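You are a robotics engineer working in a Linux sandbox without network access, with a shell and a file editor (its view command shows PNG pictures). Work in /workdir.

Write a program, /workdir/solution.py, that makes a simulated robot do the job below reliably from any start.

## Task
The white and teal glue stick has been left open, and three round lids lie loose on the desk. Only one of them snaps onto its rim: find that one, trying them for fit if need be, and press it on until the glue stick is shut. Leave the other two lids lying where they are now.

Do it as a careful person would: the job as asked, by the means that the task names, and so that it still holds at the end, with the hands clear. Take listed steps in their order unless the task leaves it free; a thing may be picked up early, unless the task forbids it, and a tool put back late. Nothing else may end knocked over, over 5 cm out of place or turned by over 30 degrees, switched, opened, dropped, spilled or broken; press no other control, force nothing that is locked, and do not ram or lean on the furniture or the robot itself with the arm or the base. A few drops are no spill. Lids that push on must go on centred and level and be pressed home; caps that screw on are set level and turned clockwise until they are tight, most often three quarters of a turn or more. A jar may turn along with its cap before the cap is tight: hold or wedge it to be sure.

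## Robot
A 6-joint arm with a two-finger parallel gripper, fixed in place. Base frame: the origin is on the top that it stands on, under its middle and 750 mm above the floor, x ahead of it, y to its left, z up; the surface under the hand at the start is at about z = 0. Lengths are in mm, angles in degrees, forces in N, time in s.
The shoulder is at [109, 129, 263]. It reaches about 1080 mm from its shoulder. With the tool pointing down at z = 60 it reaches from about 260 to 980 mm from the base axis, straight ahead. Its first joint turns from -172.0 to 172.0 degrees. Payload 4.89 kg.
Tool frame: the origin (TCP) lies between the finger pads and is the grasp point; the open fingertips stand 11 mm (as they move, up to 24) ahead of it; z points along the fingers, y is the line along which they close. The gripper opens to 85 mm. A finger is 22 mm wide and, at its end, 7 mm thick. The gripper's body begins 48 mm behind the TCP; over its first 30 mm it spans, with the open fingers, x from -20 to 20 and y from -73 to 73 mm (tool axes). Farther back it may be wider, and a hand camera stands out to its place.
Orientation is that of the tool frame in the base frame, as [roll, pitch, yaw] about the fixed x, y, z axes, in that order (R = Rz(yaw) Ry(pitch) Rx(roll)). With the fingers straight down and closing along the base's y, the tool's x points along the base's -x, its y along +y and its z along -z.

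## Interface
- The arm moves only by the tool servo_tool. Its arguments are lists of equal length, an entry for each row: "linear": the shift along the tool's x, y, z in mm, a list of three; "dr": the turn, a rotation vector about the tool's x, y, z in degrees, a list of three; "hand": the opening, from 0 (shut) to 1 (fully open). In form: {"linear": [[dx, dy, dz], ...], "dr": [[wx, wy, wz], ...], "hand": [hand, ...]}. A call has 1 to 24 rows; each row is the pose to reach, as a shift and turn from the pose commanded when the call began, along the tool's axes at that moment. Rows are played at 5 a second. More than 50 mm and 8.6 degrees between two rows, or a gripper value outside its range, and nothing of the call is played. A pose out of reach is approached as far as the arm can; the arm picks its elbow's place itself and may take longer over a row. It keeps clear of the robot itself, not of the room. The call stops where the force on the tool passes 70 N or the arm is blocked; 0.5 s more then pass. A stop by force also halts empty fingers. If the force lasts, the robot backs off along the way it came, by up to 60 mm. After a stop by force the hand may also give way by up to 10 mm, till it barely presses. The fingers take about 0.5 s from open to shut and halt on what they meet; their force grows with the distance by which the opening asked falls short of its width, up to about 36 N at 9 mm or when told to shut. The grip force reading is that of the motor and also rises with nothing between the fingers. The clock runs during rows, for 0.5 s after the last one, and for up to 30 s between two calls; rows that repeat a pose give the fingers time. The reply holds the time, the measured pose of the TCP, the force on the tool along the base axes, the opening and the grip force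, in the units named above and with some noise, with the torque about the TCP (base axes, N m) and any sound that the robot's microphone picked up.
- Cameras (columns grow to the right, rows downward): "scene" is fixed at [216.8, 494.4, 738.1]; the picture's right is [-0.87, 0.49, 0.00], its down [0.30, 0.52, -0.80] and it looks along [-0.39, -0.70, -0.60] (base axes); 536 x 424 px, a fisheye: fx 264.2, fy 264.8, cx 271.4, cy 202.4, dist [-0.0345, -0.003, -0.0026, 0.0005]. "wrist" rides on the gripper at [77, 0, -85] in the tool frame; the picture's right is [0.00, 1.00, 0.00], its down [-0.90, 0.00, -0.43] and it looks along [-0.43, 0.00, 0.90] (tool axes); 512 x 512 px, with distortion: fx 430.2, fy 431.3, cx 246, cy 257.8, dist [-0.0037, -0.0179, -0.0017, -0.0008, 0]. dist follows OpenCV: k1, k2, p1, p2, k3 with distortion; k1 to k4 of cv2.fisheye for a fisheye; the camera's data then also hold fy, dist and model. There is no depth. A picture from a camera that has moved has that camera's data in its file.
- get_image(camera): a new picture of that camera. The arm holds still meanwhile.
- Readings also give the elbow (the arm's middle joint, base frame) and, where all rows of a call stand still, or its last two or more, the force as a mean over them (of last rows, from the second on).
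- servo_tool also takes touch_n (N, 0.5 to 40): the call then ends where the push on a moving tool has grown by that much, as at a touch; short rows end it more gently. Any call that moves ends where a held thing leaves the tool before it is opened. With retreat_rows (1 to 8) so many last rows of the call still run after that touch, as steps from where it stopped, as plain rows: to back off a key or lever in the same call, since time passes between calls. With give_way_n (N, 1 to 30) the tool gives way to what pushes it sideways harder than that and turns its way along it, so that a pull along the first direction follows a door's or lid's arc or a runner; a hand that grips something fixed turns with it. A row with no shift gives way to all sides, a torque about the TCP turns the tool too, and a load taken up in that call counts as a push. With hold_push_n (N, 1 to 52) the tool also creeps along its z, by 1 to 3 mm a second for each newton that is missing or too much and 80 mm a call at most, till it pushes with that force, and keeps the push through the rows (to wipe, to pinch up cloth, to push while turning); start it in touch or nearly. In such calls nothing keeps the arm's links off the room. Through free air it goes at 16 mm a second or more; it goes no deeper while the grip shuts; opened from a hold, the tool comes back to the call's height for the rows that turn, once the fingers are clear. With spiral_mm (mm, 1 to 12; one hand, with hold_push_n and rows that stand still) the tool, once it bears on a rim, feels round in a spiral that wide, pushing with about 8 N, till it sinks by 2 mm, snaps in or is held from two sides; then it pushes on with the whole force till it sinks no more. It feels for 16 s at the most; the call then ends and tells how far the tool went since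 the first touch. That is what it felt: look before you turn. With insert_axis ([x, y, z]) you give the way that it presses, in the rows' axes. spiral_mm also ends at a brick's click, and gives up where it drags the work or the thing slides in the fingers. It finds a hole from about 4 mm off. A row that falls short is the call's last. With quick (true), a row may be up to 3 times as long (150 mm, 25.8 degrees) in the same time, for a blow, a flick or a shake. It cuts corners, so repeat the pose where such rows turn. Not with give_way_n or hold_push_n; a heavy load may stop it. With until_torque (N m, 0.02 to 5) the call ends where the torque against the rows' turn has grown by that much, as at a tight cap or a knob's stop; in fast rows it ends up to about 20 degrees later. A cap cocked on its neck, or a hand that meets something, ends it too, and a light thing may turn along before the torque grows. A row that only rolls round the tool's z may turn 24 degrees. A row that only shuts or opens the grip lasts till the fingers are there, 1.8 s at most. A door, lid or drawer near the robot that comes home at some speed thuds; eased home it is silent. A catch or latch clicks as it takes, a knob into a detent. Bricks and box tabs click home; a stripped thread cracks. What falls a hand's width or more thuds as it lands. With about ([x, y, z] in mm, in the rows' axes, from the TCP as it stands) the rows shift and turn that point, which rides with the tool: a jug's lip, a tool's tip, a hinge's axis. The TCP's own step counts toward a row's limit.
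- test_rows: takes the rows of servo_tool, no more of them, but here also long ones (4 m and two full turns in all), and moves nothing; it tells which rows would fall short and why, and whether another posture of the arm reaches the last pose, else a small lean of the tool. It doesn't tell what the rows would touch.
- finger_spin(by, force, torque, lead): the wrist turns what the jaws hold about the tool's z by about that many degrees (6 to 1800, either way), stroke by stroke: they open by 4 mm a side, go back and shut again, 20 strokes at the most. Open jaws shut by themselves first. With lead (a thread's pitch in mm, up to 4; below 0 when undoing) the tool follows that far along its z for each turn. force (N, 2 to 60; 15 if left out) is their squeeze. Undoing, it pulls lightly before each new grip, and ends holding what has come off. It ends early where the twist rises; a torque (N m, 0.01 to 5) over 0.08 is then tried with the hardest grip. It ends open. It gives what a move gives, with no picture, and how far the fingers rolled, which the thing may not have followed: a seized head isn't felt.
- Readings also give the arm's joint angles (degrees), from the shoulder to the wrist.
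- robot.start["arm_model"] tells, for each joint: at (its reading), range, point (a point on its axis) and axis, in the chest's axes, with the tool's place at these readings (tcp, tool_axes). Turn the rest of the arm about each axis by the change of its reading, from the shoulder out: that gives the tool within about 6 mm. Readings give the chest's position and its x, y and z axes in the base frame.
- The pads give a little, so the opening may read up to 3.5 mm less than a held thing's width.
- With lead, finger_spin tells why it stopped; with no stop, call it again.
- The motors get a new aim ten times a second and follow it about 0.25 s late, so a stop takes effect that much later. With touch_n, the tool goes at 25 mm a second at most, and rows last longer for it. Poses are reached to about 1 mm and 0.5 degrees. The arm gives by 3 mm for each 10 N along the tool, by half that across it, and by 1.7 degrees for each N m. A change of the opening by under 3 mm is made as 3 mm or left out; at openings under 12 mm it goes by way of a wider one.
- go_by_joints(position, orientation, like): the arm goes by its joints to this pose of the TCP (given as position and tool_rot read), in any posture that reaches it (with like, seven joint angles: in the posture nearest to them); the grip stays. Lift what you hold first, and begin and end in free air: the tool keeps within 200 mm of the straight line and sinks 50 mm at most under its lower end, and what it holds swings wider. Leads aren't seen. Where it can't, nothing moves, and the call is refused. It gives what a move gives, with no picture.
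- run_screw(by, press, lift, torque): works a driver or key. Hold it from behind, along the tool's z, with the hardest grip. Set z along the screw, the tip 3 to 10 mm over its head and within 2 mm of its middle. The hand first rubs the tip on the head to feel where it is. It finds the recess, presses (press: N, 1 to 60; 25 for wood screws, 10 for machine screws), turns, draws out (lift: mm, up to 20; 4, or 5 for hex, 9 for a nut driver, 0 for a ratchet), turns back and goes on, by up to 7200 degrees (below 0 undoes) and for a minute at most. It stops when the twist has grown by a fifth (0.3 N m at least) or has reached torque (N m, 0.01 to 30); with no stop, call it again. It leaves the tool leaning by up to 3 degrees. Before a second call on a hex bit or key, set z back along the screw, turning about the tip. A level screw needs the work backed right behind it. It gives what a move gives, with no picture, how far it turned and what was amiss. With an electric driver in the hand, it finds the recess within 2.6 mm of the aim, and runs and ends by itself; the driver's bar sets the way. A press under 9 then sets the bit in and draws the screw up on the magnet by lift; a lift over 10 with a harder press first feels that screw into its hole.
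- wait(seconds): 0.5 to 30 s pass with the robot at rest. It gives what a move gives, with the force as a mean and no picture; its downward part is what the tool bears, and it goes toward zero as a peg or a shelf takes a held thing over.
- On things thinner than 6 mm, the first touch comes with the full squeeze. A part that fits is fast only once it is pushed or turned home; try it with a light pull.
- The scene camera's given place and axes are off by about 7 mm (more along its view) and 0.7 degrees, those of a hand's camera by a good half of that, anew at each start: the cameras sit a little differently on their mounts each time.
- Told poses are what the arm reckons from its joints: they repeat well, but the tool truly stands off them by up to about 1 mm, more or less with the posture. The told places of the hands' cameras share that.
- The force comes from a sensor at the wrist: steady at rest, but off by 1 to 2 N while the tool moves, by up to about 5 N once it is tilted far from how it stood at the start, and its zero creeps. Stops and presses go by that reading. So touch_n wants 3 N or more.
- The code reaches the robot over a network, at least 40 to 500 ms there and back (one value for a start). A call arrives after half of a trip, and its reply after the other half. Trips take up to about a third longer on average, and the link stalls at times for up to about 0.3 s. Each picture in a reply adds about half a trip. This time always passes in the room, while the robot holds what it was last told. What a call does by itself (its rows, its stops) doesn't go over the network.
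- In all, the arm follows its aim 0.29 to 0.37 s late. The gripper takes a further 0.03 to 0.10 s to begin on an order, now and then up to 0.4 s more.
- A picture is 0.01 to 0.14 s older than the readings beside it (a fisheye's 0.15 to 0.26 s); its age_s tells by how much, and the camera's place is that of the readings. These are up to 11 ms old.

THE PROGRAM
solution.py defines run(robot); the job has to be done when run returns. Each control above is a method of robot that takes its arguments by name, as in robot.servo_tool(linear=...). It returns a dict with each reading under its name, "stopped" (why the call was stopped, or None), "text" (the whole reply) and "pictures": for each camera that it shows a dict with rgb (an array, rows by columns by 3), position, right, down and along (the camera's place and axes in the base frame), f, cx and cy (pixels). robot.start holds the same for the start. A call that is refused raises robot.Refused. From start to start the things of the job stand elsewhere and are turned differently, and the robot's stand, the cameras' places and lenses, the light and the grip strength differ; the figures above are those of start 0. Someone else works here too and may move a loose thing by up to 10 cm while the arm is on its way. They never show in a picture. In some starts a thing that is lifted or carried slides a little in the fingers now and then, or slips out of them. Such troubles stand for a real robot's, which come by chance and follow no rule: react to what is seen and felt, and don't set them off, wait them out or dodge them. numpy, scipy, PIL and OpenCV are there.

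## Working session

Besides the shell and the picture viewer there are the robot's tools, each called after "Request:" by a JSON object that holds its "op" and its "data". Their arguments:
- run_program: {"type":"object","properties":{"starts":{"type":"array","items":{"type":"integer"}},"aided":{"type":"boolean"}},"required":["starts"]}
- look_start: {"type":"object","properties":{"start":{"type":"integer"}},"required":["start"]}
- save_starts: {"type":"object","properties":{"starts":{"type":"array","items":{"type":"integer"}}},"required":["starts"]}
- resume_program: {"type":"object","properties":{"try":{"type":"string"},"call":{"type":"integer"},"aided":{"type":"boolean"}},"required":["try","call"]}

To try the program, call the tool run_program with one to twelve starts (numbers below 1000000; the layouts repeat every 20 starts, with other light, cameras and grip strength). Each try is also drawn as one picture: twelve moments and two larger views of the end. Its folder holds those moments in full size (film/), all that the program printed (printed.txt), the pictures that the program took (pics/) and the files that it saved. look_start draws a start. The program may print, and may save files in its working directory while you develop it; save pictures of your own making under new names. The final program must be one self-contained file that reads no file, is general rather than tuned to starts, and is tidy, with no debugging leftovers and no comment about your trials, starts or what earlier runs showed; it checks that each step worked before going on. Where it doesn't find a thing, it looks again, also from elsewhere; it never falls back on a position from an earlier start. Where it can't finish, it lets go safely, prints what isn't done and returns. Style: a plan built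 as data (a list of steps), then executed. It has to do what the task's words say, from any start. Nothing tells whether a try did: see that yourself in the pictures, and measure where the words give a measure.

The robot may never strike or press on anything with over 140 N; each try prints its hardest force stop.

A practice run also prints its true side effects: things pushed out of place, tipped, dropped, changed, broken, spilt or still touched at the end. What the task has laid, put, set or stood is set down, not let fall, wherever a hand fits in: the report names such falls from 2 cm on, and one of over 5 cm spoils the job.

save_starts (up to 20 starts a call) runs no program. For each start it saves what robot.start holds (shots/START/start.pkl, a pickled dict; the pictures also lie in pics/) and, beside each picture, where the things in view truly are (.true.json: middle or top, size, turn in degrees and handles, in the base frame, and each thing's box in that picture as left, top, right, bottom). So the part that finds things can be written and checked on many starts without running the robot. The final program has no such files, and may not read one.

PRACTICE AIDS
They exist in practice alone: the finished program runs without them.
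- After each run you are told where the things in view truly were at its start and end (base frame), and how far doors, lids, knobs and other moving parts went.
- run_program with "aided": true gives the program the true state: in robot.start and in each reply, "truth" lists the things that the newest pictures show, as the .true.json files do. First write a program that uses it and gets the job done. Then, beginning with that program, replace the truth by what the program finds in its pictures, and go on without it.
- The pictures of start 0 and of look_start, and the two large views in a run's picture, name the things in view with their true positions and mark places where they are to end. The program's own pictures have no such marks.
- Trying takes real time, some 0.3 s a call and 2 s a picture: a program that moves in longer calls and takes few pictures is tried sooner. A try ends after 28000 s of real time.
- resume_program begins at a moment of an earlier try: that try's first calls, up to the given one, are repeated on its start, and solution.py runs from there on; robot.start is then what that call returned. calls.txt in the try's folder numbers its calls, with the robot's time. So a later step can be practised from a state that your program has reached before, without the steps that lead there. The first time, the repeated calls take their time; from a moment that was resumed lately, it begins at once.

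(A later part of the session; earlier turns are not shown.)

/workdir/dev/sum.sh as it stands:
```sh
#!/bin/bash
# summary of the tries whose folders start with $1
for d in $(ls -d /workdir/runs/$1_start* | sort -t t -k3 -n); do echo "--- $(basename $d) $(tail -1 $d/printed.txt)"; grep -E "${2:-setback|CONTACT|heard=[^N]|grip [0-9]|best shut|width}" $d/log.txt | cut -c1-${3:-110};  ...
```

Request:
{"op": "run_program", "data": {"starts": [3,4,6,8,9,10], "aided": true}}

```text
start 3: the program ran to its end; ended at 46 s after 35 calls; force stops 0; side effects: none; picture: runs/010_start3/film.png
truly, at the start (base frame, mm): glue stick middle [334.0, -62.0, 41.0], turned -20.0 degrees; lid middle [519.0, 30.0, 8.0], turned 0.0 degrees; glue stick cap middle [570.0, 10.0, 18.0], turned 0.0 degrees; self-adhesive button middle [475.0, 271.0, 4.0], turned 20.0 degrees; lid middle [169.0, 10.0, 8.0], turned 0.0 degrees
truly, at the end (base frame, mm): glue stick middle [334.0, -63.0, 41.0], turned -20.0 degrees; glue stick cap middle [334.0, -63.0, 80.0], turned -13.0 degrees; lid middle [169.0, 10.0, 8.0], turned 0.0 degrees; lid middle [519.0, 30.0, 8.0], turned 0.0 degrees; film strip paper middle [210.0, 243.0, 0.0], its own corners [[202.0, 216.0, 0.0], [234.0, 227.0, 0.0], [219.0, 270.0, 0.0], [186.0, 260.0, 0.0]], 100% lying open; paper camera middle [188.0, 243.0, 2.0], its own corners [[166.0, 225.0, 2.0], [192.0, 214.0, 2.0], [210.0, 261.0, 2.0], [185.0, 272.0, 3.0]], 100% lying open; white tape roll middle [132.0, 244.0, 7.0], turned 0.0 degrees; round paper tag middle [171.0, 277.0, 3.0], its own corners [[152.0, 257.0, 2.0], [192.0, 257.0, 3.0], [190.0, 297.0, 4.0], [149.0, 297.0, 3.0]], 100% lying open; backing card middle [148.0, 269.0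, 2.0], its own corners [[77.0, 222.0, 1.0], [204.0, 208.0, 1.0], [220.0, 314.0, 3.0], [89.0, 331.0, 4.0]], 100% lying open; brown tape roll middle [264.0, 337.0, 3.0], turned 0.0 degrees
done True

start 4: the program ran to its end; ended at 58 s after 32 calls; force stops 0; side effects: none; picture: runs/010_start4/film.png
truly, at the start (base frame, mm): 
truly, at the end (base frame, mm): glue stick middle [543.0, 50.0, 41.0], turned -166.0 degrees; glue stick cap middle [543.0, 50.0, 80.0], turned -104.0 degrees; lid middle [721.0, 30.0, 8.0], turned 0.0 degrees; self-adhesive button middle [475.0, 271.0, 4.0], turned 20.0 degrees; short piece of twine middle [463.0, 291.0, 3.0]; heart sticker middle [500.0, 303.0, 2.0], turned 0.0 degrees; long piece of twine middle [580.0, 328.0, 5.0]; scrapbook page middle [520.0, 346.0, 2.0], turned -5.0 degrees; ticket booth sticker middle [631.0, 333.0, 6.0], turned 0.0 degrees; film strip paper middle [210.0, 243.0, 0.0], its own corners [[202.0, 216.0, 0.0], [234.0, 227.0, 0.0], [219.0, 270.0, 0.0], [186.0, 260.0, 0.0]], 100% lying open; self-adhesive button middle [835.0, 320.0, 3.0], turned 0.0 degrees; brown tape roll middle [264.0, 337.0, 3.0], turned 0.0 degrees; paper camera middle [188.0, 243.0, 2.0], its own corners [[166.0, 225.0, 2.0], [192.0, 214.0, 2.0], [210.0, 261.0, 2.0], [185.0, 272.0, 3.0]], 100% lying open; black paper offcut middle [164.0, 216.0, 0.0], its own corners [[157.0, 175.0, 0.0], [199.0, 208.0, 0.0], [175.0, 254.0, 0.0], [123.0, 226.0, 0.0]], 100% lying open
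done True

start 6: the program ran to its end; ended at 47 s after 32 calls; force stops 0; side effects: none; picture: runs/010_start6/film.png
truly, at the start (base frame, mm): glue stick middle [586.0, 63.0, 41.0], turned 2.0 degrees; self-adhesive button middle [475.0, 271.0, 4.0], turned 20.0 degrees; short piece of twine middle [463.0, 291.0, 3.0]; heart sticker middle [500.0, 303.0, 2.0], turned 0.0 degrees; brown tape roll middle [264.0, 337.0, 3.0], turned 0.0 degrees; film strip paper middle [210.0, 243.0, 0.0], its own corners [[202.0, 216.0, 0.0], [234.0, 227.0, 0.0], [219.0, 270.0, 0.0], [186.0, 260.0, 0.0]], 100% lying open; paper camera middle [188.0, 243.0, 2.0], its own corners [[166.0, 225.0, 2.0], [192.0, 214.0, 2.0], [210.0, 261.0, 2.0], [185.0, 272.0, 3.0]], 100% lying open; paper film frame middle [194.0, 282.0, 3.0], its own corners [[188.0, 267.0, 2.0], [206.0, 271.0, 2.0], [199.0, 296.0, 3.0], [181.0, 292.0, 3.0]], 100% lying open; paper clock face middle [184.0, 245.0, 1.0], its own corners [[170.0, 231.0, 1.0], [199.0, 231.0, 1.0], [198.0, 260.0, 2.0], [169.0, 260.0, 2.0]], 100% lying open; round paper tag middle [171.0, 277.0, 3.0], its own corners [[152.0, 257.0, 2.0], [192.0, 257.0, 3.0], [190.0, 297.0, 4.0], [149.0, 297.0, 3.0]], 100% lying open; scrapbook page middle [520.0, 346.0, 2.0], turned -5.0 degrees; long piece of twine middle [580.0, 328.0, 5.0]; black paper offcut middle [164.0, 216.0, 0.0], its own corners [[157.0, 175.0, 0.0], [199.0, 208.0, 0.0], [175.0, 254.0, 0.0], [123.0, 226.0, 0.0]], 100% lying open; lid middle [514.0, 10.0, 8.0], turned 0.0 degrees; small paper flag middle [157.0, 224.0, 2.0], its own corners [[159.0, 220.0, 2.0], [161.0, 220.0, 2.0], [164.0, 228.0, 2.0], [143.0, 227.0, 2.0]], 100% lying open; paper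 label middle [142.0, 219.0, 2.0], its own corners [[128.0, 219.0, 2.0], [155.0, 214.0, 2.0], [157.0, 219.0, 2.0], [129.0, 224.0, 2.0]], 100% lying open
truly, at the end (base frame, mm): glue stick middle [585.0, 64.0, 41.0], turned 2.0 degrees; glue stick cap middle [585.0, 64.0, 80.0], turned -24.0 degrees; lid middle [514.0, 10.0, 8.0], turned 0.0 degrees; self-adhesive button middle [475.0, 271.0, 4.0], turned 20.0 degrees; heart sticker middle [500.0, 303.0, 2.0], turned 0.0 degrees; ticket booth sticker middle [631.0, 333.0, 6.0], turned 0.0 degrees; scrapbook page middle [520.0, 346.0, 2.0], turned -5.0 degrees; lid middle [864.0, 30.0, 8.0], turned 0.0 degrees; star sticker middle [450.0, 453.0, 3.0], turned 0.0 degrees; film strip paper middle [210.0, 243.0, 0.0], its own corners [[202.0, 216.0, 0.0], [234.0, 227.0, 0.0], [219.0, 270.0, 0.0], [186.0, 260.0, 0.0]], 100% lying open
done True

start 8: the program ran to its end; ended at 58 s after 36 calls; force stops 0; side effects: none; picture: runs/010_start8/film.png
truly, at the start (base frame, mm): glue stick middle [567.0, -70.0, 41.0], turned 43.0 degrees; glue stick cap middle [570.0, 10.0, 18.0], turned 0.0 degrees; lid middle [670.0, -6.0, 8.0], turned 0.0 degrees; lid middle [320.0, -26.0, 8.0], turned 0.0 degrees; self-adhesive button middle [475.0, 271.0, 4.0], turned 20.0 degrees
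truly, at the end (base frame, mm): glue stick middle [567.0, -70.0, 41.0], turned 43.0 degrees; glue stick cap middle [567.0, -70.0, 80.0], turned -49.0 degrees; lid middle [670.0, -6.0, 8.0], turned 0.0 degrees; lid middle [320.0, -26.0, 8.0], turned 0.0 degrees; self-adhesive button middle [475.0, 271.0, 4.0], turned 20.0 degrees; short piece of twine middle [463.0, 291.0, 3.0]; heart sticker middle [500.0, 303.0, 2.0], turned 0.0 degrees; long piece of twine middle [580.0, 328.0, 5.0]; scrapbook page middle [520.0, 346.0, 2.0], turned -5.0 degrees; ticket booth sticker middle [631.0, 333.0, 6.0], turned 0.0 degrees
done True

start 9: the program ran to its end; ended at 50 s after 35 calls; force stops 0; side effects: none; picture: runs/010_start9/film.png
truly, at the start (base frame, mm): glue stick middle [355.0, -53.0, 41.0], turned 45.0 degrees; lid middle [270.0, -52.0, 8.0], turned 0.0 degrees; glue stick cap middle [520.0, 10.0, 18.0], turned 0.0 degrees
truly, at the end (base frame, mm): glue stick middle [354.0, -53.0, 41.0], turned 45.0 degrees; glue stick cap middle [354.0, -53.0, 80.0], turned -11.0 degrees; lid middle [270.0, -52.0, 8.0], turned 0.0 degrees; lid middle [620.0, -32.0, 8.0], turned 0.0 degrees; brown tape roll middle [214.0, 337.0, 3.0], turned 0.0 degrees
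done True

start 10: the program ran to its end; ended at 58 s after 33 calls; force stops 0; side effects: none; picture: runs/010_start10/film.png
truly, at the start (base frame, mm): glue stick middle [474.0, 51.0, 41.0], turned -45.0 degrees; glue stick cap middle [570.0, 10.0, 18.0], turned 0.0 degrees; lid middle [747.0, 30.0, 8.0], turned 0.0 degrees; lid middle [397.0, 10.0, 8.0], turned 0.0 degrees
truly, at the end (base frame, mm): glue stick middle [472.0, 51.0, 41.0], turned -45.0 degrees; glue stick cap middle [472.0, 51.0, 80.0], turned -4.0 degrees; lid middle [397.0, 10.0, 8.0], turned 0.0 degrees; self-adhesive button middle [475.0, 271.0, 4.0], turned 20.0 degrees; lid middle [747.0, 30.0, 8.0], turned 0.0 degrees; long piece of twine middle [580.0, 328.0, 5.0]; scrapbook page middle [520.0, 346.0, 2.0], turned -5.0 degrees; ticket booth sticker middle [631.0, 333.0, 6.0], turned 0.0 degrees; film strip paper middle [210.0, 243.0, 0.0], its own corners [[202.0, 216.0, 0.0], [234.0, 227.0, 0.0], [219.0, 270.0, 0.0], [186.0, 260.0, 0.0]], 100% lying open; paper camera middle [188.0, 243.0, 2.0], its own corners [[166.0, 225.0, 2.0], [192.0, 214.0, 2.0], [210.0, 261.0, 2.0], [185.0, 272.0, 3.0]], 100% lying open; black paper offcut middle [164.0, 216.0, 0.0], its own corners [[157.0, 175.0, 0.0], [199.0, 208.0, 0.0], [175.0, 254.0, 0.0], [123.0, 226.0, 0.0]], 100% lying open; brown tape roll middle [264.0, 337.0, 3.0], turned 0.0 degrees; round paper tag middle [171.0, 277.0, 3.0], its own corners [[152.0, 257.0, 2.0], [192.0, 257.0, 3.0], [190.0, 297.0, 4.0], [149.0, 297.0, 3.0]], 100% lying open; white tape roll middle [132.0, 244.0, 7.0], turned 0.0 degrees; backing card middle [148.0, 269.0, 2.0], its own corners [[77.0, 222.0, 1.0], [204.0, 208.0, 1.0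], [220.0, 314.0, 3.0], [89.0, 331.0, 4.0]], 100% lying open; paper ticket middle [131.0, 245.0, 2.0], its own corners [[123.0, 226.0, 2.0], [153.0, 245.0, 2.0], [140.0, 264.0, 3.0], [110.0, 244.0, 2.0]], 100% lying open
done True
```

```bash
cd /workdir; dev/sum.sh 010 "setback|CONTACT|grip |best shut|width|held|offset|pressed"
```

```text
--- 010_start3 done True
grip yaw 0 15
grip 24.4 22.3 [569.7   8.9  27.9]
held [-0.69  0.06 28.07] [ 0. -0. -1.] 0.27 0.24
held [-0.8   0.08 28.15] [ 0. -0. -1.] 0.28 0.23
held [-0.83  0.16 24.4 ] [ 0. -0. -1.] 0.25 0.18
offset [  0.48  -0.1  111.88]
offset [ 0.59 -0.33 77.49]
offset [ 0.51 -0.31 77.59]
offset [ 0.12  0.51 76.32]
pressed [334.53 -63.22  61.2 ] [-0.3, 0.0, 2.0] snap True
best shut [332.78 -62.6    0.48] q0.58 s0.14
--- 010_start4 done True
grip yaw 110 14.81591759140132
grip 24.8 38.7 [569.1   8.9  28.3]
held [-1.15 -1.23 28.63] [ 0.  0. -1.] 0.58 0.25
held [-1.13 -1.23 28.6 ] [-0.  0. -1.] 0.51 0.23
held [-1.1  -1.18 28.57] [-0.  0. -1.] 0.3 0.22
offset [  0.77   0.2  108.47]
offset [-0.06  0.08 76.75]
pressed [544.57  49.65  61.54] [-1.9, 0.8, 21.1] snap False
best shut [542.22  49.29   0.2 ] q0.67 s0.16
--- 010_start6 done True
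grip yaw 30 7.5336577601054024
grip 24.8 43.9 [571.8  10.5  28.8]
held [ 1.03  0.56 28.41] [-0. -0. -1.] 0.25 0.67
held [ 1.02  0.58 28.43] [-0. -0. -1.] 0.29 0.7
held [ 1.05  0.71 28.39] [-0. -0. -1.] 0.24 0.76
offset [ -0.47  -0.14 108.  ]
offset [ 0.33 -0.21 76.8 ]
pressed [587.02  63.69  62.01] [-1.7, 0.2, 19.9] snap False
best shut [584.88  64.39   0.35] q0.62 s0.16
--- 010_start8 done True
grip yaw 40 15
grip 24.9 35.7 [570.1   9.   27.8]
held [-1.11 -1.54 28.18] [-0.  0. -1.] 0.27 0.42
held [-1.09 -1.47 28.16] [-0.  0. -1.] 0.32 0.4
held [-0.82 -1.27 27.83] [ 0.  0. -1.] 0.31 0.36
offset [ -0.12  -0.4  107.76]
offset [ 0.38 -0.54 76.79]
offset [ 0.44  0.42 76.76]
offset [-0.66 -0.6  76.77]
pressed [567.66 -71.57  61.86] [-2.6, 1.1, 20.5] snap False
best shut [566.28 -70.72   0.66] q0.61 s0.17
--- 010_start9 done True
grip yaw 0 15
grip 24.5 29.7 [519.5   8.7  27.3]
held [-0.91 -1.54 27.01] [-0.  0. -1.] 0.37 0.31
held [-0.7  -1.31 26.85] [ 0.  0. -1.] 0.19 0.75
held [-0.71 -1.31 26.86] [ 0.  0. -1.] 0.19 0.71
offset [  0.49  -0.34 107.14]
offset [ 0.32 -0.43 77.95]
offset [-0.03  0.48 78.09]
offset [-0.05  0.48 78.09]
pressed [355.56 -54.57  62.24] [-0.4, -0.1, 1.8] snap True
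best shut [353.43 -54.06   0.48] q0.56 s0.18
--- 010_start10 done True
grip yaw 10 15
grip 24.8 22.1 [571.1   9.3  28.3]
held [ 0.65 -0.95 28.2 ] [ 0. -0. -1.] 0.32 0.31
held [ 0.55 -0.95 28.29] [ 0. -0. -1.] 0.31 0.29
held [ 0.56 -0.93 28.29] [ 0. -0. -1.] 0.3 0.24
offset [  0.36  -0.16 107.77]
offset [ 0.18 -0.02 77.15]
pressed [474.9   49.97  59.41] [-0.8, 0.0, 16.0] snap False
best shut [471.44  50.05   0.49] q0.61 s0.14
```

```bash
cd /workdir; ls; ls dev; cat dev/vision.py
```

```text
dev
pics
runs
shots
solution.py
start0
base.py
debug.py
e1.py
e2.py
e3.py
e4.py
e5.py
job.py
load.py
sum.sh
t1.py
t2.py
t3.py
t4.py
vision.py
from dataclasses import dataclass, replace

import cv2
import numpy as np
from scipy import ndimage
from scipy.spatial.transform import Rotation

UP = np.array([0.0, 0.0, 1.0])
MOUNT_AS_TOLD = np.array([0, 0, 0, 0, 0, 0, 0.6])

# Round things are stacks of cylinders: (radius, from height, to height, colour), in mm.
PALE, TEAL = 1, 2
CAP_RADIUS, CAP_HEIGHT = 12.7, 35.5
RIM_Z, NECK_TOP_Z, GLUE_TOP_Z = 62.2, 74.4, 82.0
CAP = ((CAP_RADIUS, 0.0, CAP_HEIGHT - 1, TEAL), (CAP_RADIUS - 0.4, CAP_HEIGHT - 1, CAP_HEIGHT, TEAL))
BARREL = ((12.25, 0.0, 58.7, PALE), (12.25, 58.7, RIM_Z, TEAL))
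OPEN_STICK = BARREL + ((9.7, RIM_Z, NECK_TOP_Z, TEAL), (8.15, NECK_TOP_Z, GLUE_TOP_Z, PALE))
SHUT_STICK = BARREL + tuple((r, RIM_Z + low, RIM_Z + high, c) for r, low, high, c in CAP)


def unit(v):
    return v / np.linalg.norm(v, axis=-1, keepdims=True)


def turn(rotvec_deg):
    return Rotation.from_rotvec(rotvec_deg, degrees=True).as_matrix()


def heading(deg):
    return np.array([np.cos(np.radians(deg)), np.sin(np.radians(deg)), 0.0])


def bearing(v):
    return float(np.degrees(np.arctan2(v[1], v[0])))


def solve(errors, x, expected, likely, rounds=6):
    """Robust least squares: brings errors(x), in pixels, to zero, with x `likely` this near `expected`."""
    for _ in range(rounds):
        now = errors(x)
        slopes = np.column_stack([(errors(x + step) - now) / 1e-3 for step in 1e-3 * np.diag(likely)])
        weighted = slopes.T / (0.5 * np.hypot(0.4, now))
        x = x - likely * np.linalg.solve(weighted @ slopes + np.eye(len(x)),
                                         weighted @ now + (x - expected) / likely)
    return x, float(np.mean(np.abs(errors(x))))


@dataclass(frozen=True, eq=False)
class Body:
    """A round thing: its shape, the middle of its lower end, and its axis."""
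    shape: tuple
    foot: np.ndarray
    axis: np.ndarray

    @property
    def middle(self):
        return self.foot + self.axis * self.shape[-1][2] / 2

    def shifted(self, by):
        return replace(self, foot=self.foot + by)

    def carry(self, points, motion):
        """Points of the body after it is shifted by motion[:3] and turned about its middle by motion[3:]."""
        return (points - self.middle) @ turn(motion[3:]).T + self.middle + motion[:3]

    def moved(self, motion):
        return Body(self.shape, self.carry(self.foot, motion), turn(motion[3:]) @ self.axis)

    def across(self):
        """Two unit vectors square to the axis and to each other."""
        a = unit(np.cross(self.axis, np.eye(3)[np.argmin(np.abs(self.axis))]))
        return a, np.cross(self.axis, a)

    def trace(self, eye, rays):
        """The colour that each ray from the eye meets first; 0 where it misses."""
        frame = np.column_stack([*self.across(), self.axis])
        o, d = (eye - self.foot) @ frame, rays @ frame
        a = np.maximum(d[:, 0] ** 2 + d[:, 1] ** 2, 1e-12)
        b = d[:, :2] @ o[:2]
        dz = np.where(np.abs(d[:, 2]) < 1e-9, 1e-9, d[:, 2])
        nearest, colours = np.full(len(d), np.inf), np.zeros(len(d), int)
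        for radius, low, high, colour in self.shape:
            root = b * b - a * (o[:2] @ o[:2] - radius ** 2)
            half = np.sqrt(np.maximum(root, 0))
            ends = (low - o[2]) / dz, (high - o[2]) / dz
            enter = np.maximum((-b - half) / a, np.minimum(*ends))
            leave = np.minimum((-b + half) / a, np.maximum(*ends))
            hit = (root > 0) & (enter < leave) & (enter > 0) & (enter < nearest)
            nearest[hit], colours[hit] = enter[hit], colour
        return colours

    def lines(self, eye):
        """Points and tangents on the circles and the side lines of all parts."""
        a, b = self.across()
        angles = np.linspace(0, 2 * np.pi, 60, endpoint=False)[:, None]
        out, round_ = np.cos(angles) * a + np.sin(angles) * b, np.cos(angles) * b - np.sin(angles) * a
        x, y = (eye - self.foot) @ a, (eye - self.foot) @ b
        points, tangents = [], []
        for radius, height in {(r, z) for r, low, high, _ in self.shape for z in (low, high)}:
            points.append(self.foot + height * self.axis + radius * out)
            tangents.append(round_)
        for radius, low, high, _ in self.shape:
            if np.hypot(x, y) > radius:
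                heights = np.arange(low + 1, high - 0.9, 2.0)[:, None]
                for side in (-1, 1):
                    angle = np.arctan2(y, x) + side * np.arccos(radius / np.hypot(x, y))
                    points.append(self.foot + heights * self.axis
                                  + radius * (np.cos(angle) * a + np.sin(angle) * b))
                    tangents.append(np.tile(self.axis, (len(heights), 1)))
        return np.vstack(points), np.vstack(tangents)


class View:
    """A wrist picture.

    `mount` holds the camera's shift and turn from its told place, in its own axes, and the
    pixels by which blur eats into a dark outline.
    """

    def __init__(self, picture, mount):
        self.told_eye = np.array(picture["position"], float)
        self.told_axes = Rotation.from_matrix(
            np.column_stack([picture[k] for k in ("right", "down", "along")])).as_matrix()
        self.lens = np.array([[picture["f"], 0, picture["cx"]],
                              [0, picture.get("fy", picture["f"]), picture["cy"]], [0, 0, 1.0]])
        self.dist = np.array(picture.get("dist", np.zeros(5)), float)
        self.set_mount(mount)

        rgb = picture["rgb"].astype(np.float32)
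        grey = rgb[(np.ptp(rgb, axis=2) < 0.2 * rgb.max(axis=2)) & (rgb.min(axis=2) > 60)
                   & (rgb.max(axis=2) < 250)]
        if len(grey) > 0.1 * rgb[..., 0].size:
            cast = np.median(grey / grey.mean(axis=1, keepdims=True), axis=0)
            rgb = rgb / cast.astype(np.float32)
        self.red = cv2.GaussianBlur(rgb[..., 0], (0, 0), 0.6)
        smooth = cv2.GaussianBlur(rgb, (0, 0), 1.0)
        r, g, b = np.moveaxis(smooth, 2, 0)
        self.value = smooth.max(axis=2)
        self.saturation = np.ptp(smooth, axis=2) / (self.value + 10)
        self.teal = (g - r > 0.24 * g + 3) & (np.abs(b - 1.05 * g) < 0.33 * (g - r) + 2)

    def set_mount(self, mount):
        self.eye = self.told_eye + self.told_axes @ mount[:3]
        self.axes = self.told_axes @ turn(mount[3:6])
        self.blur = mount[6]

    def project(self, points):
        local = (np.atleast_2d(points) - self.eye) @ self.axes
        x, y = np.clip(local[:, :2] / np.maximum(local[:, 2:], 1.0), -1.2, 1.2).T
        k1, k2, p1, p2, k3 = self.dist
        r2 = x * x + y * y
        scale = 1 + r2 * (k1 + r2 * (k2 + r2 * k3))
        bent = np.column_stack([x * scale + 2 * p1 * x * y + p2 * (r2 + 2 * x * x),
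                                y * scale + 2 * p2 * x * y + p1 * (r2 + 2 * y * y)])
        return bent * np.diag(self.lens)[:2] + self.lens[:2, 2]

    def rays(self, pixels):
        flat = cv2.undistortPoints(np.asarray(pixels, float).reshape(-1, 1, 2), self.lens, self.dist)
        return np.column_stack([flat[:, 0], np.ones(len(flat))]) @ self.axes.T

    def on_level(self, pixels, z):
        rays = self.rays(pixels)
        return self.eye + rays * ((z - self.eye[2]) / np.minimum(rays[:, 2:], -1e-3))

    def inside(self, pixels, margin=0):
        size = np.array(self.teal.shape[::-1])
        return np.all((pixels >= margin) & (pixels <= size - 1 - margin), axis=-1)

    def draw(self, body, margin=5):
        """The pixels round a body, and the colour that it would give each of them."""
        outline = self.project(body.lines(self.eye)[0])
        last = np.array(self.teal.shape[::-1]) - 1
        low = np.clip(outline.min(axis=0) - margin, 0, last).astype(int)
        high = np.clip(outline.max(axis=0) + margin, 0, last).astype(int)
        pixels = np.mgrid[low[0]:high[0] + 1, low[1]:high[1] + 1].reshape(2, -1).T
        return pixels, body.trace(self.eye, self.rays(pixels))

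    def match(self, body, others=()):
        """How well the picture's colours agree with a body, from 0 to 1, leaving out other bodies."""
        pixels, colours = self.draw(body)
        for other in others:
            free = other.trace(self.eye, self.rays(pixels)) == 0
            pixels, colours = pixels[free], colours[free]
            if not len(pixels):
                return 0.0
        at = pixels[:, 1], pixels[:, 0]
        seen, drawn = self.teal[at], colours == TEAL
        score = (seen & drawn).sum() / max((seen | drawn).sum(), 1)
        if (colours == PALE).any():
            score *= np.mean(self.saturation[at][colours == PALE] < 0.3)
        return float(score)

    def edges(self, body, reach, others=()):
        """Where the teal outline of a body is found, within `reach` pixels of where it is expected.

        Gives the points of the body, the outline's normals, the pixels found, and the share found.
        """
        points, tangents = body.lines(self.eye)
        pixels = self.project(points)
        along = self.project(points + 0.1 * tangents) - pixels
        normals = unit(along[:, ::-1] * [1, -1] + 1e-9)
        steps = np.array([-2.5, -1.2, -0.25, 0.25, 1.2, 2.5])
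        probes = pixels[:, None] + steps[:, None] * normals[:, None]
        teal = body.trace(self.eye, self.rays(probes)).reshape(len(points), -1) == TEAL
        outward = np.all(teal == (steps < 0), axis=1)
        inward = np.all(teal == (steps > 0), axis=1)
        normals[inward] *= -1
        keep = (outward | inward) & self.inside(pixels, 4)
        for other in others:
            keep &= ~other.trace(self.eye, self.rays(probes)).reshape(len(points), -1).any(axis=1)
        points, pixels, normals = points[keep], pixels[keep], normals[keep]
        if not len(points):
            return points, normals, pixels, 0.0

        def sample(image, offsets):
            at = pixels[:, None] + offsets[..., None] * normals[:, None]
            return ndimage.map_coordinates(image, [at[..., 1], at[..., 0]], order=1, mode="nearest")

        offsets = np.arange(-reach, reach + 0.1, 0.25)
        teal = self.teal.astype(np.float32)
        rise = sample(self.red, offsets + 0.75) - sample(self.red, offsets - 0.75)
        rise *= (sample(teal, offsets - 2.0) > 0.5) & (sample(teal, offsets + 2.5) < 0.5)
        found, good = offsets[rise.argmax(axis=1)][:, None], rise.max(axis=1) > 6
        window = np.arange(-2.0, 2.1, 0.25)
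        for _ in range(2):
            rise = sample(self.red, found + window + 0.5) - sample(self.red, found + window - 0.5)
            weights = np.maximum(rise - 0.3 * rise.max(axis=1, keepdims=True), 0) + 1e-6
            found = found + (weights @ window / weights.sum(axis=1))[:, None]
        return points[good], normals[good], (pixels + found * normals)[good], float(good.mean())

    def misfit(self, points, normals, pixels):
        return np.sum((self.project(points) - pixels) * normals, axis=1) - self.blur

    def fit(self, body, ways, reaches=(7, 4, 2), others=()):
        """Moves a body onto its outline. Each way is a motion by which it is likely to be off."""
        gone, spread, share = np.zeros(len(ways)), 0.0, 0.0
        for reach in reaches:
            points, normals, pixels, share = self.edges(body, reach, others)
            if len(points) < 10:
                return Sighting(self, body, 0.0, 0.0)
            step, spread = solve(lambda x: self.misfit(body.carry(points, x @ ways), normals, pixels),
                                 np.zeros(len(ways)), -gone, np.ones(len(ways)))
            gone, body = gone + step, body.moved(step @ ways)
        return Sighting(self, body, self.match(body, others) * share * np.exp(-spread), spread)

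    def blobs(self):
        """The middles of the teal patches that have about the size of a cap or a collar."""
        labels, count = ndimage.label(ndimage.binary_dilation(self.teal, iterations=1))
        for label in range(1, count + 1):
            rows, columns = np.nonzero((labels == label) & self.teal)
            middle = np.array([columns.mean(), rows.mean()])
            distance = np.linalg.norm(self.on_level(middle, 40.0) - self.eye)
            area = len(rows) * (distance / self.lens[0, 0]) ** 2
            if len(rows) > 25 and 50 < area < 2000 and distance < 1100 and self.inside(middle, 12):
                yield middle

    def lay_over(self, body, pixel):
        """Slides a body over the desk until its teal part is centred on a pixel."""
        z = np.mean([body.foot[2] + body.axis[2] * (low + high) / 2
                     for _, low, high, colour in body.shape if colour == TEAL])
        goal = self.on_level(pixel, z)[0]
        body = body.shifted((goal - body.middle) * [1, 1, 0])
        for _ in range(2):
            pixels, colours = self.draw(body, 1)
            if (colours == TEAL).any():
                body = body.shifted(goal - self.on_level(pixels[colours == TEAL].mean(axis=0), z)[0])
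        return body


@dataclass(eq=False)
class Sighting:
    """A body fitted to a view, how well it fits (0 to 1), and the mean misfit of its outline in pixels."""
    view: View
    body: Body
    quality: float
    spread: float


def calibrate(sightings):
    """Finds the camera's mount and the place of one standing body from several views of it.

    Also gives the outlines' mean misfit in pixels, and by how many mm the views disagree at most.
    """
    body = sightings[0].body
    outlines = [(s.body.foot, *s.view.edges(s.body, 2)[:3]) for s in sightings]
    expected = np.r_[MOUNT_AS_TOLD, body.foot[:2], np.zeros(3 * len(sightings))]
    likely = np.r_[4, 4, 7, 0.5, 0.5, 0.5, 0.3, 50, 50, np.full(3 * len(sightings), 0.15)]

    def errors(x):
        rows = []
        for s, (foot, points, normals, pixels), shake in zip(sightings, outlines, x[9:].reshape(-1, 3)):
            s.view.set_mount(x[:7])
            rows.append(s.view.misfit(points - foot + np.r_[x[7:9], 0] + shake, normals, pixels))
        return np.concatenate(rows)

    x, spread = solve(errors, expected, expected, likely, rounds=12)
    return x[:7], replace(body, foot=np.r_[x[7:9], 0]), spread, float(np.abs(x[9:]).max())
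```

```bash
cd /workdir; cat dev/job.py; cat dev/debug.py; cat dev/sum.sh; cat dev/load.py
```

```text
class Setback(Exception):
    """A step did not work out; the plan is taken up again from what is known then."""


def pointing_down(yaw, lean=0.0):
    """Tool axes with the fingers down and the camera looking along `yaw`; lean tips the fingers that way."""
    return turn(yaw * UP) @ turn([0, -lean, 0]) @ np.diag([-1.0, 1.0, -1.0])


def at_height(point, z):
    return np.array([point[0], point[1], z], float)


def flat_distance(a, b):
    return float(np.hypot(*(a - b)[:2]))


class Arm:
    """Straight moves in the base frame, on top of servo_tool."""

    def __init__(self, robot):
        self.robot, self.reading = robot, robot.start
        self.aim, self.aim_axes = self.position, self.axes
        self.opening = self.reading["gripper_width"]
        self.base = np.array(robot.start["arm_model"]["point"][0], float) * [1, 1, 0]
        self.heard = ""
        camera = View(robot.start["pictures"]["wrist"], MOUNT_AS_TOLD)
        self.in_camera = (camera.told_axes.T @ (self.position - camera.told_eye), camera.told_axes.T @ self.axes)

    def pose_in(self, view):
        """The tool's position and axes when a picture was taken."""
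        return view.told_eye + view.told_axes @ self.in_camera[0], view.told_axes @ self.in_camera[1]

    @property
    def push(self):
        return float(self.reading.get("mean force", self.reading["ft_force"])[2])

    @property
    def position(self):
        return np.array(self.reading["position"], float)

    @property
    def axes(self):
        return Rotation.from_euler("xyz", self.reading["tool_rot"], degrees=True).as_matrix()

    @property
    def yaw(self):
        return bearing(self.axes[:, 1]) - 90

    def outward(self, point):
        return bearing(point - self.base)

    def move(self, position, axes=None, step=40.0, opening=None, rest=1, **options):
        """Goes straight to a pose in rows of `step` mm. Tells whether it got there without a stop."""
        axes = self.aim_axes if axes is None else axes
        self.opening = self.opening if opening is None else opening
        while True:
            shift = self.aim_axes.T @ (position - self.aim)
            twist = Rotation.from_matrix(self.aim_axes.T @ axes).as_rotvec(degrees=True)
            count = int(max(1, np.ceil(np.linalg.norm(shift) / step), np.ceil(np.linalg.norm(twist) / 8)))
            shares = np.minimum(np.arange(1, count + rest + 1) / count, 1)[:24, None]
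            self.reading = self.robot.servo_tool(
                linear=(shares * shift).tolist(), dr=(shares * twist).tolist(),
                hand=[min(self.opening / FULL_OPENING, 1.0)] * len(shares), **options)
            self.heard += str(self.reading.get("heard") or "")
            self.aim = self.aim + self.aim_axes @ (shares[-1] * shift)
            self.aim_axes = self.aim_axes @ turn(shares[-1] * twist)
            stopped = bool(self.reading["stopped"])
            if stopped or shares[-1] == 1 and np.linalg.norm(self.aim - self.position) > 3 + 0.4 * abs(self.push):
                self.aim, self.aim_axes = self.position, self.axes
                return False
            if shares[-1] == 1:
                return True

    def set_opening(self, opening):
        self.move(self.aim, opening=opening)

    def nudge(self, point, by):
        """Shifts a point of the tool sideways; by swinging the wrist where that is a small way, as it is finer."""
        if np.linalg.norm(by) > 1.3:
            return self.move(self.aim + by)
        wrist = self.aim - WRIST_LENGTH * self.aim_axes[:, 2]
        lever = point - wrist
        swing = turn(np.degrees(np.cross(lever, by) / (lever @ lever)))
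        return self.move(wrist + swing @ (self.aim - wrist), swing @ self.aim_axes)

    def travel(self, position, axes, step=40.0):
        """Goes to a pose over the things on the desk, rising clear of them first."""
        if self.aim[2] < TRAVEL_Z - 5:
            self.move(at_height(self.aim, TRAVEL_Z), step=25, rest=0)
        return self.move(position, axes, step)


FULL_OPENING = 85.0
WRIST_LENGTH = 242.0
TRAVEL_Z = 135.0
GRIP_Z = 28.0
GRIP_OPENING = 48.0
GOOD_SIGHTING = 0.2
SURVEY = [(0, 340), (-45, 340), (35, 340), (-85, 340), (0, 620), (-40, 620), (25, 620)]
STANDING = np.diag([10.0, 10, 1, 0, 0, 0])[:3]
STANDING_ROUGHLY = np.diag([10.0, 10, 5, 0, 0, 0])[:3]
FEELERS = [np.zeros(3)] * 2 + [reach * heading(angle) for reach in (0.7, 1.4) for angle in (0, 180, 120, 300, 60, 240)]


def note(*a):
    pass


def gap_to_box(points, x_range, y_range):
    """The least distance of points from a rectangle."""
    low, high = np.array([x_range, y_range]).T
    return np.linalg.norm(points[:, :2] - np.clip(points[:, :2], low, high), axis=1).min(initial=np.inf)


class Job:
    def __init__(self, robot):
        self.robot, self.arm = robot, Arm(robot)
        self.mount, self.calibrated = MOUNT_AS_TOLD, False
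        self.stick = self.cap = self.held = None
        self.last_seen = []
        self.snapped = False

    def look(self):
        return View(self.robot.get_image(camera="wrist")["pictures"]["wrist"], self.mount)

    def best(self, view, shape, known=None, others=()):
        ways = STANDING if self.calibrated else STANDING_ROUGHLY
        guesses = [view.lay_over(Body(shape, np.zeros(3), UP), pixel) for pixel in view.blobs()]
        if known is not None:
            guesses = [known] + [g for g in guesses if flat_distance(g.foot, known.foot) < 130]
        sightings = [view.fit(g, ways, others=others) for g in guesses]
        sightings = [s for s in sightings if abs(s.body.foot[2]) < 22]
        best = max(sightings, key=lambda s: s.quality, default=None)
        note("best", {CAP: "cap", OPEN_STICK: "stick", SHUT_STICK: "shut"}[shape], best and f"{best.body.foot} q{best.quality:.2f} s{best.spread:.2f}")
        return best if best and best.quality > GOOD_SIGHTING else None

    def search(self):
        arm = self.arm
        spots = [(at_height(p, 300), pointing_down(arm.outward(p), -10)) for p in self.last_seen]
        spots += [(arm.base + radius * heading(angle) + 360 * UP, pointing_down(angle, -3))
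                  for angle, radius in SURVEY]
        self.last_seen = []
        for position, axes in spots:
            arm.travel(position, axes)
            view = self.look()
            if self.stick is None and (seen := self.best(view, OPEN_STICK)):
                self.stick = replace(seen.body, foot=at_height(seen.body.foot, 0))
            if self.cap is None and self.held is None and (seen := self.best(view, CAP)):
                self.cap = replace(seen.body, foot=at_height(seen.body.foot, 0))
            if self.stick and (self.cap or self.held):
                return
        raise Setback("the glue stick or its cap is not to be seen")

    def lose_stick(self):
        self.last_seen, self.stick = [self.stick.foot], None
        return Setback("the glue stick is not where it was seen")

    def lose_cap(self, place):
        self.last_seen, self.cap, self.held = [place], None, None
        return Setback("the cap is not where it was seen")

    def measure_stick(self):
        arm, sightings = self.arm, []
        for ahead, left, z, swing in [(0, 0, 240, 0), (0, 40, 140, -55), (40, 0, 140, 0), (0, -40, 140, 55)]:
            axes = pointing_down(arm.outward(self.stick.foot) + swing)
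            arm.travel(at_height(self.stick.foot, z) + axes @ [-ahead, left, 0], axes)
            seen = self.best(self.look(), OPEN_STICK, self.stick)
            if seen is None:
                raise self.lose_stick()
            sightings.append(seen)
            self.stick = replace(seen.body, foot=at_height(seen.body.foot, 0))
        mount, stick, spread, disagreement = calibrate(sightings)
        note("calibrated", mount.round(2), stick.foot.round(2), round(spread, 2), round(disagreement, 2))
        if spread > 0.6 or disagreement > 1.5:
            raise Setback("the views of the glue stick disagree")
        self.mount, self.stick, self.calibrated = mount, stick, True

    def grip_yaw(self, view):
        rows, columns = np.nonzero(((view.saturation > 0.4) & (view.value > 35) & ~view.teal)[::3, ::3])
        low = view.on_level(3.0 * np.column_stack([columns, rows]), 15.0) if len(rows) else np.zeros((0, 3))
        low = low[np.linalg.norm((low - self.cap.foot)[:, :2], axis=1) > CAP_RADIUS + 8]

        def room(yaw):
            axes = pointing_down(yaw)
            lids, stick = np.abs((low - self.cap.foot) @ axes), ((self.stick.foot - self.cap.foot) @ axes)[None]
            return min(15, gap_to_box(lids, (-11, 11), (0, GRIP_OPENING / 2 + 9)),
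                       gap_to_box(stick, (-20, 20), (-73, 73)) - CAP_RADIUS,
                       gap_to_box(stick, (0, 100), (-20, 20)) - CAP_RADIUS)

        outward = self.arm.outward(self.cap.foot)
        swing = max(range(-120, 121, 10), key=lambda swing: room(outward + swing) - 0.02 * abs(swing))
        note("grip yaw", swing, room(outward + swing))
        return outward + swing

    def take_cap(self):
        arm = self.arm
        for _ in range(4):
            arm.travel(at_height(self.cap.foot, TRAVEL_Z), pointing_down(arm.outward(self.cap.foot)))
            view = self.look()
            seen = self.best(view, CAP, self.cap)
            if seen is None:
                raise self.lose_cap(self.cap.foot)
            self.cap = replace(seen.body, foot=at_height(seen.body.foot, 0))
            if flat_distance(self.cap.foot, arm.position) < 15:
                break
        arm.move(at_height(self.cap.foot, 115), pointing_down(self.grip_yaw(view)), opening=GRIP_OPENING)
        if not arm.move(at_height(self.cap.foot, GRIP_Z), step=5, touch_n=5):
            raise Setback("the hand met something on its way down to the cap")
        view = self.look()
        seen = self.best(view, CAP, self.cap)
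        if seen is None or flat_distance(seen.body.foot, arm.position) > 4:
            raise self.lose_cap(self.cap.foot)
        arm.set_opening(0.0)
        note("grip", arm.reading["gripper_width"], arm.reading["grasp_force"], arm.position)
        position, axes = arm.pose_in(view)
        self.held = Body(CAP, axes.T @ (seen.body.foot - position), axes.T @ UP)
        self.cap = None
        self.cap_in_hand(self.look())
        arm.move(at_height(arm.aim, TRAVEL_Z), step=20)
        self.cap_in_hand(self.look())

    def held_cap(self, position, axes):
        return Body(CAP, position + axes @ self.held.foot, axes @ self.held.axis)

    def cap_in_hand(self, view):
        arm = self.arm
        position, axes = arm.pose_in(view)
        if not 20 < arm.reading["gripper_width"] < 28:
            note("width", arm.reading["text"])
            raise self.lose_cap(arm.position)
        none = np.zeros(3)
        ways = np.array([np.r_[2 * axes[:, 0], none], np.r_[axes[:, 1], none],
                         np.r_[3 * axes[:, 2], none], np.r_[none, 0.1 * axes[:, 1]]])
        seen = view.fit(self.held_cap(position, axes), ways, (20, 10, 4, 2))
        self.held = Body(CAP, axes.T @ (seen.body.foot - position), axes.T @ seen.body.axis)
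        note("held", self.held.foot.round(2), self.held.axis.round(3), round(seen.quality, 2), round(seen.spread, 2))
        return seen.body

    def offset(self, view, cap):
        seen = self.best(view, OPEN_STICK, self.stick, [cap])
        if seen is None:
            raise self.lose_stick()
        self.stick = replace(seen.body, foot=at_height(seen.body.foot, 0))
        note("offset", at_height(self.stick.foot - cap.foot, cap.foot[2]))
        return at_height(self.stick.foot - cap.foot, 0)

    def hover(self):
        arm = self.arm
        axes = pointing_down(arm.outward(self.stick.foot))
        arm.travel(at_height(self.stick.foot, GLUE_TOP_Z + 26) - axes @ self.held.foot, axes, step=25)
        for _ in range(5):
            view = self.look()
            cap = self.cap_in_hand(view)
            offset = self.offset(view, cap)
            if np.linalg.norm(offset) < 1.2:
                return cap, offset
            arm.move(arm.aim + offset, step=15)
        raise Setback("the cap would not line up")

    def slip_on(self):
        arm = self.arm
        for feeler in FEELERS:
            cap, offset = self.hover()
            arm.heard = ""
            free = arm.move(arm.aim + offset + (NECK_TOP_Z + 2.5 - cap.foot[2]) * UP, step=4, touch_n=3.5)
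            if not free:
                continue
            for tries_left in (2, 1, 0):
                view = self.look()
                cap = self.held_cap(*arm.pose_in(view))
                offset = self.offset(view, cap) + feeler
                if np.linalg.norm(offset) < 0.4 or not tries_left:
                    break
                arm.nudge(cap.foot, offset)
            self.idle_push = arm.push
            if arm.move(arm.aim + (RIM_Z + 4 - cap.foot[2]) * UP, step=1.5, touch_n=3.5):
                return
            view = self.look()
            note("CONTACT")
            self.offset(view, self.held_cap(*arm.pose_in(view)))
        raise Setback("the cap met something before the rim")

    def press(self):
        arm = self.arm
        for force in (22, 34):
            arm.move(arm.aim - (6 + 0.3 * force) * UP, step=1.0, touch_n=force)
            note("pressed", self.held_cap(arm.position, arm.axes).foot, arm.reading["ft_force"], arm.heard, bool(arm.reading["stopped"]))
            for _ in range(4):
                if arm.push - self.idle_push < 1.3:
                    break
                arm.move(arm.aim + 0.3 * (arm.push - self.idle_push) * UP, step=3, rest=2)
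                note("unload", arm.position, arm.push)
            self.snapped = "snap" in arm.heard
            if self.snapped:
                break

    def let_go(self):
        arm = self.arm
        for opening in (arm.reading["gripper_width"] + 1.5, 31, GRIP_OPENING):
            arm.set_opening(opening)
        self.held = None
        arm.move(at_height(arm.aim, 170), step=20)
        self.best(self.look(), SHUT_STICK, replace(self.stick, shape=SHUT_STICK))


PLAN = [
    ("find", Job.search, lambda job: job.stick is None or (job.cap is None and job.held is None)),
    ("measure", Job.measure_stick, lambda job: not job.calibrated),
    ("take", Job.take_cap, lambda job: job.held is None),
    ("line up", Job.slip_on, lambda job: True),
    ("press", Job.press, lambda job: True),
    ("let go", Job.let_go, lambda job: True),
]


def run(robot):
    job = Job(robot)
    for _ in range(4):
        try:
            for name, action, needed in PLAN:
                if needed(job):
                    note("==", name)
                    action(job)
            print("done", job.snapped)
            return
        except Setback as setback:
            note("setback:", setback)
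            print("setback:", setback)
    print("not done")


_run = run
_log = open('log.txt', 'w')
class _Spy:
    def __init__(s, robot):
        s._r = robot; s.start = robot.start; s.Refused = robot.Refused; s.n = 0; s.last = None
    def __getattr__(s, name):
        f = getattr(s._r, name)
        def g(**kw):
            r = f(**kw); s.n += 1
            if r.get('stopped') or r.get('heard'):
                note(f'[{s.n}] t={r.get("clock")} heard={r.get("heard")} stopped={str(r.get("stopped"))[:110]} pos={r.get("position")} F={r.get("ft_force")} w={r.get("gripper_width")}')
            if name == 'get_image':
                t = [(x['name'][-3:], x['centre'], x.get('tilt')) for x in r.get('truth', []) if 'glue' in x['name']]
                note(f'[{s.n}] picture', t if t != s.last else '')
                s.last = t
            return r
        return g
def note(*a):
    print(*a, file=_log, flush=True)
def run(robot):
    np.set_printoptions(suppress=True, precision=2)
    _run(_Spy(robot))
#!/bin/bash
# summary of the tries whose folders start with $1
for d in $(ls -d /workdir/runs/$1_start* | sort -t t -k3 -n); do echo "--- $(basename $d) $(tail -1 $d/printed.txt)"; grep -E "${2:-setback|CONTACT|heard=[^N]|grip [0-9]|best shut|width}" $d/log.txt | cut -c1-${3:-110}; done
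import sys,pickle,json,glob; sys.path.insert(0,'/workdir/dev')
import numpy as np, cv2
np.set_printoptions(suppress=True, precision=2, linewidth=150)
def pics(run):
    o=[]
    for f in sorted(glob.glob(f'/workdir/runs/{run}/pics/*wrist.png')):
        d=json.load(open(f[:-3]+'json')); d['rgb']=cv2.imread(f)[:,:,::-1].copy(); d['file']=f.split('/')[-1][:3]; o.append(d)
    return o
```

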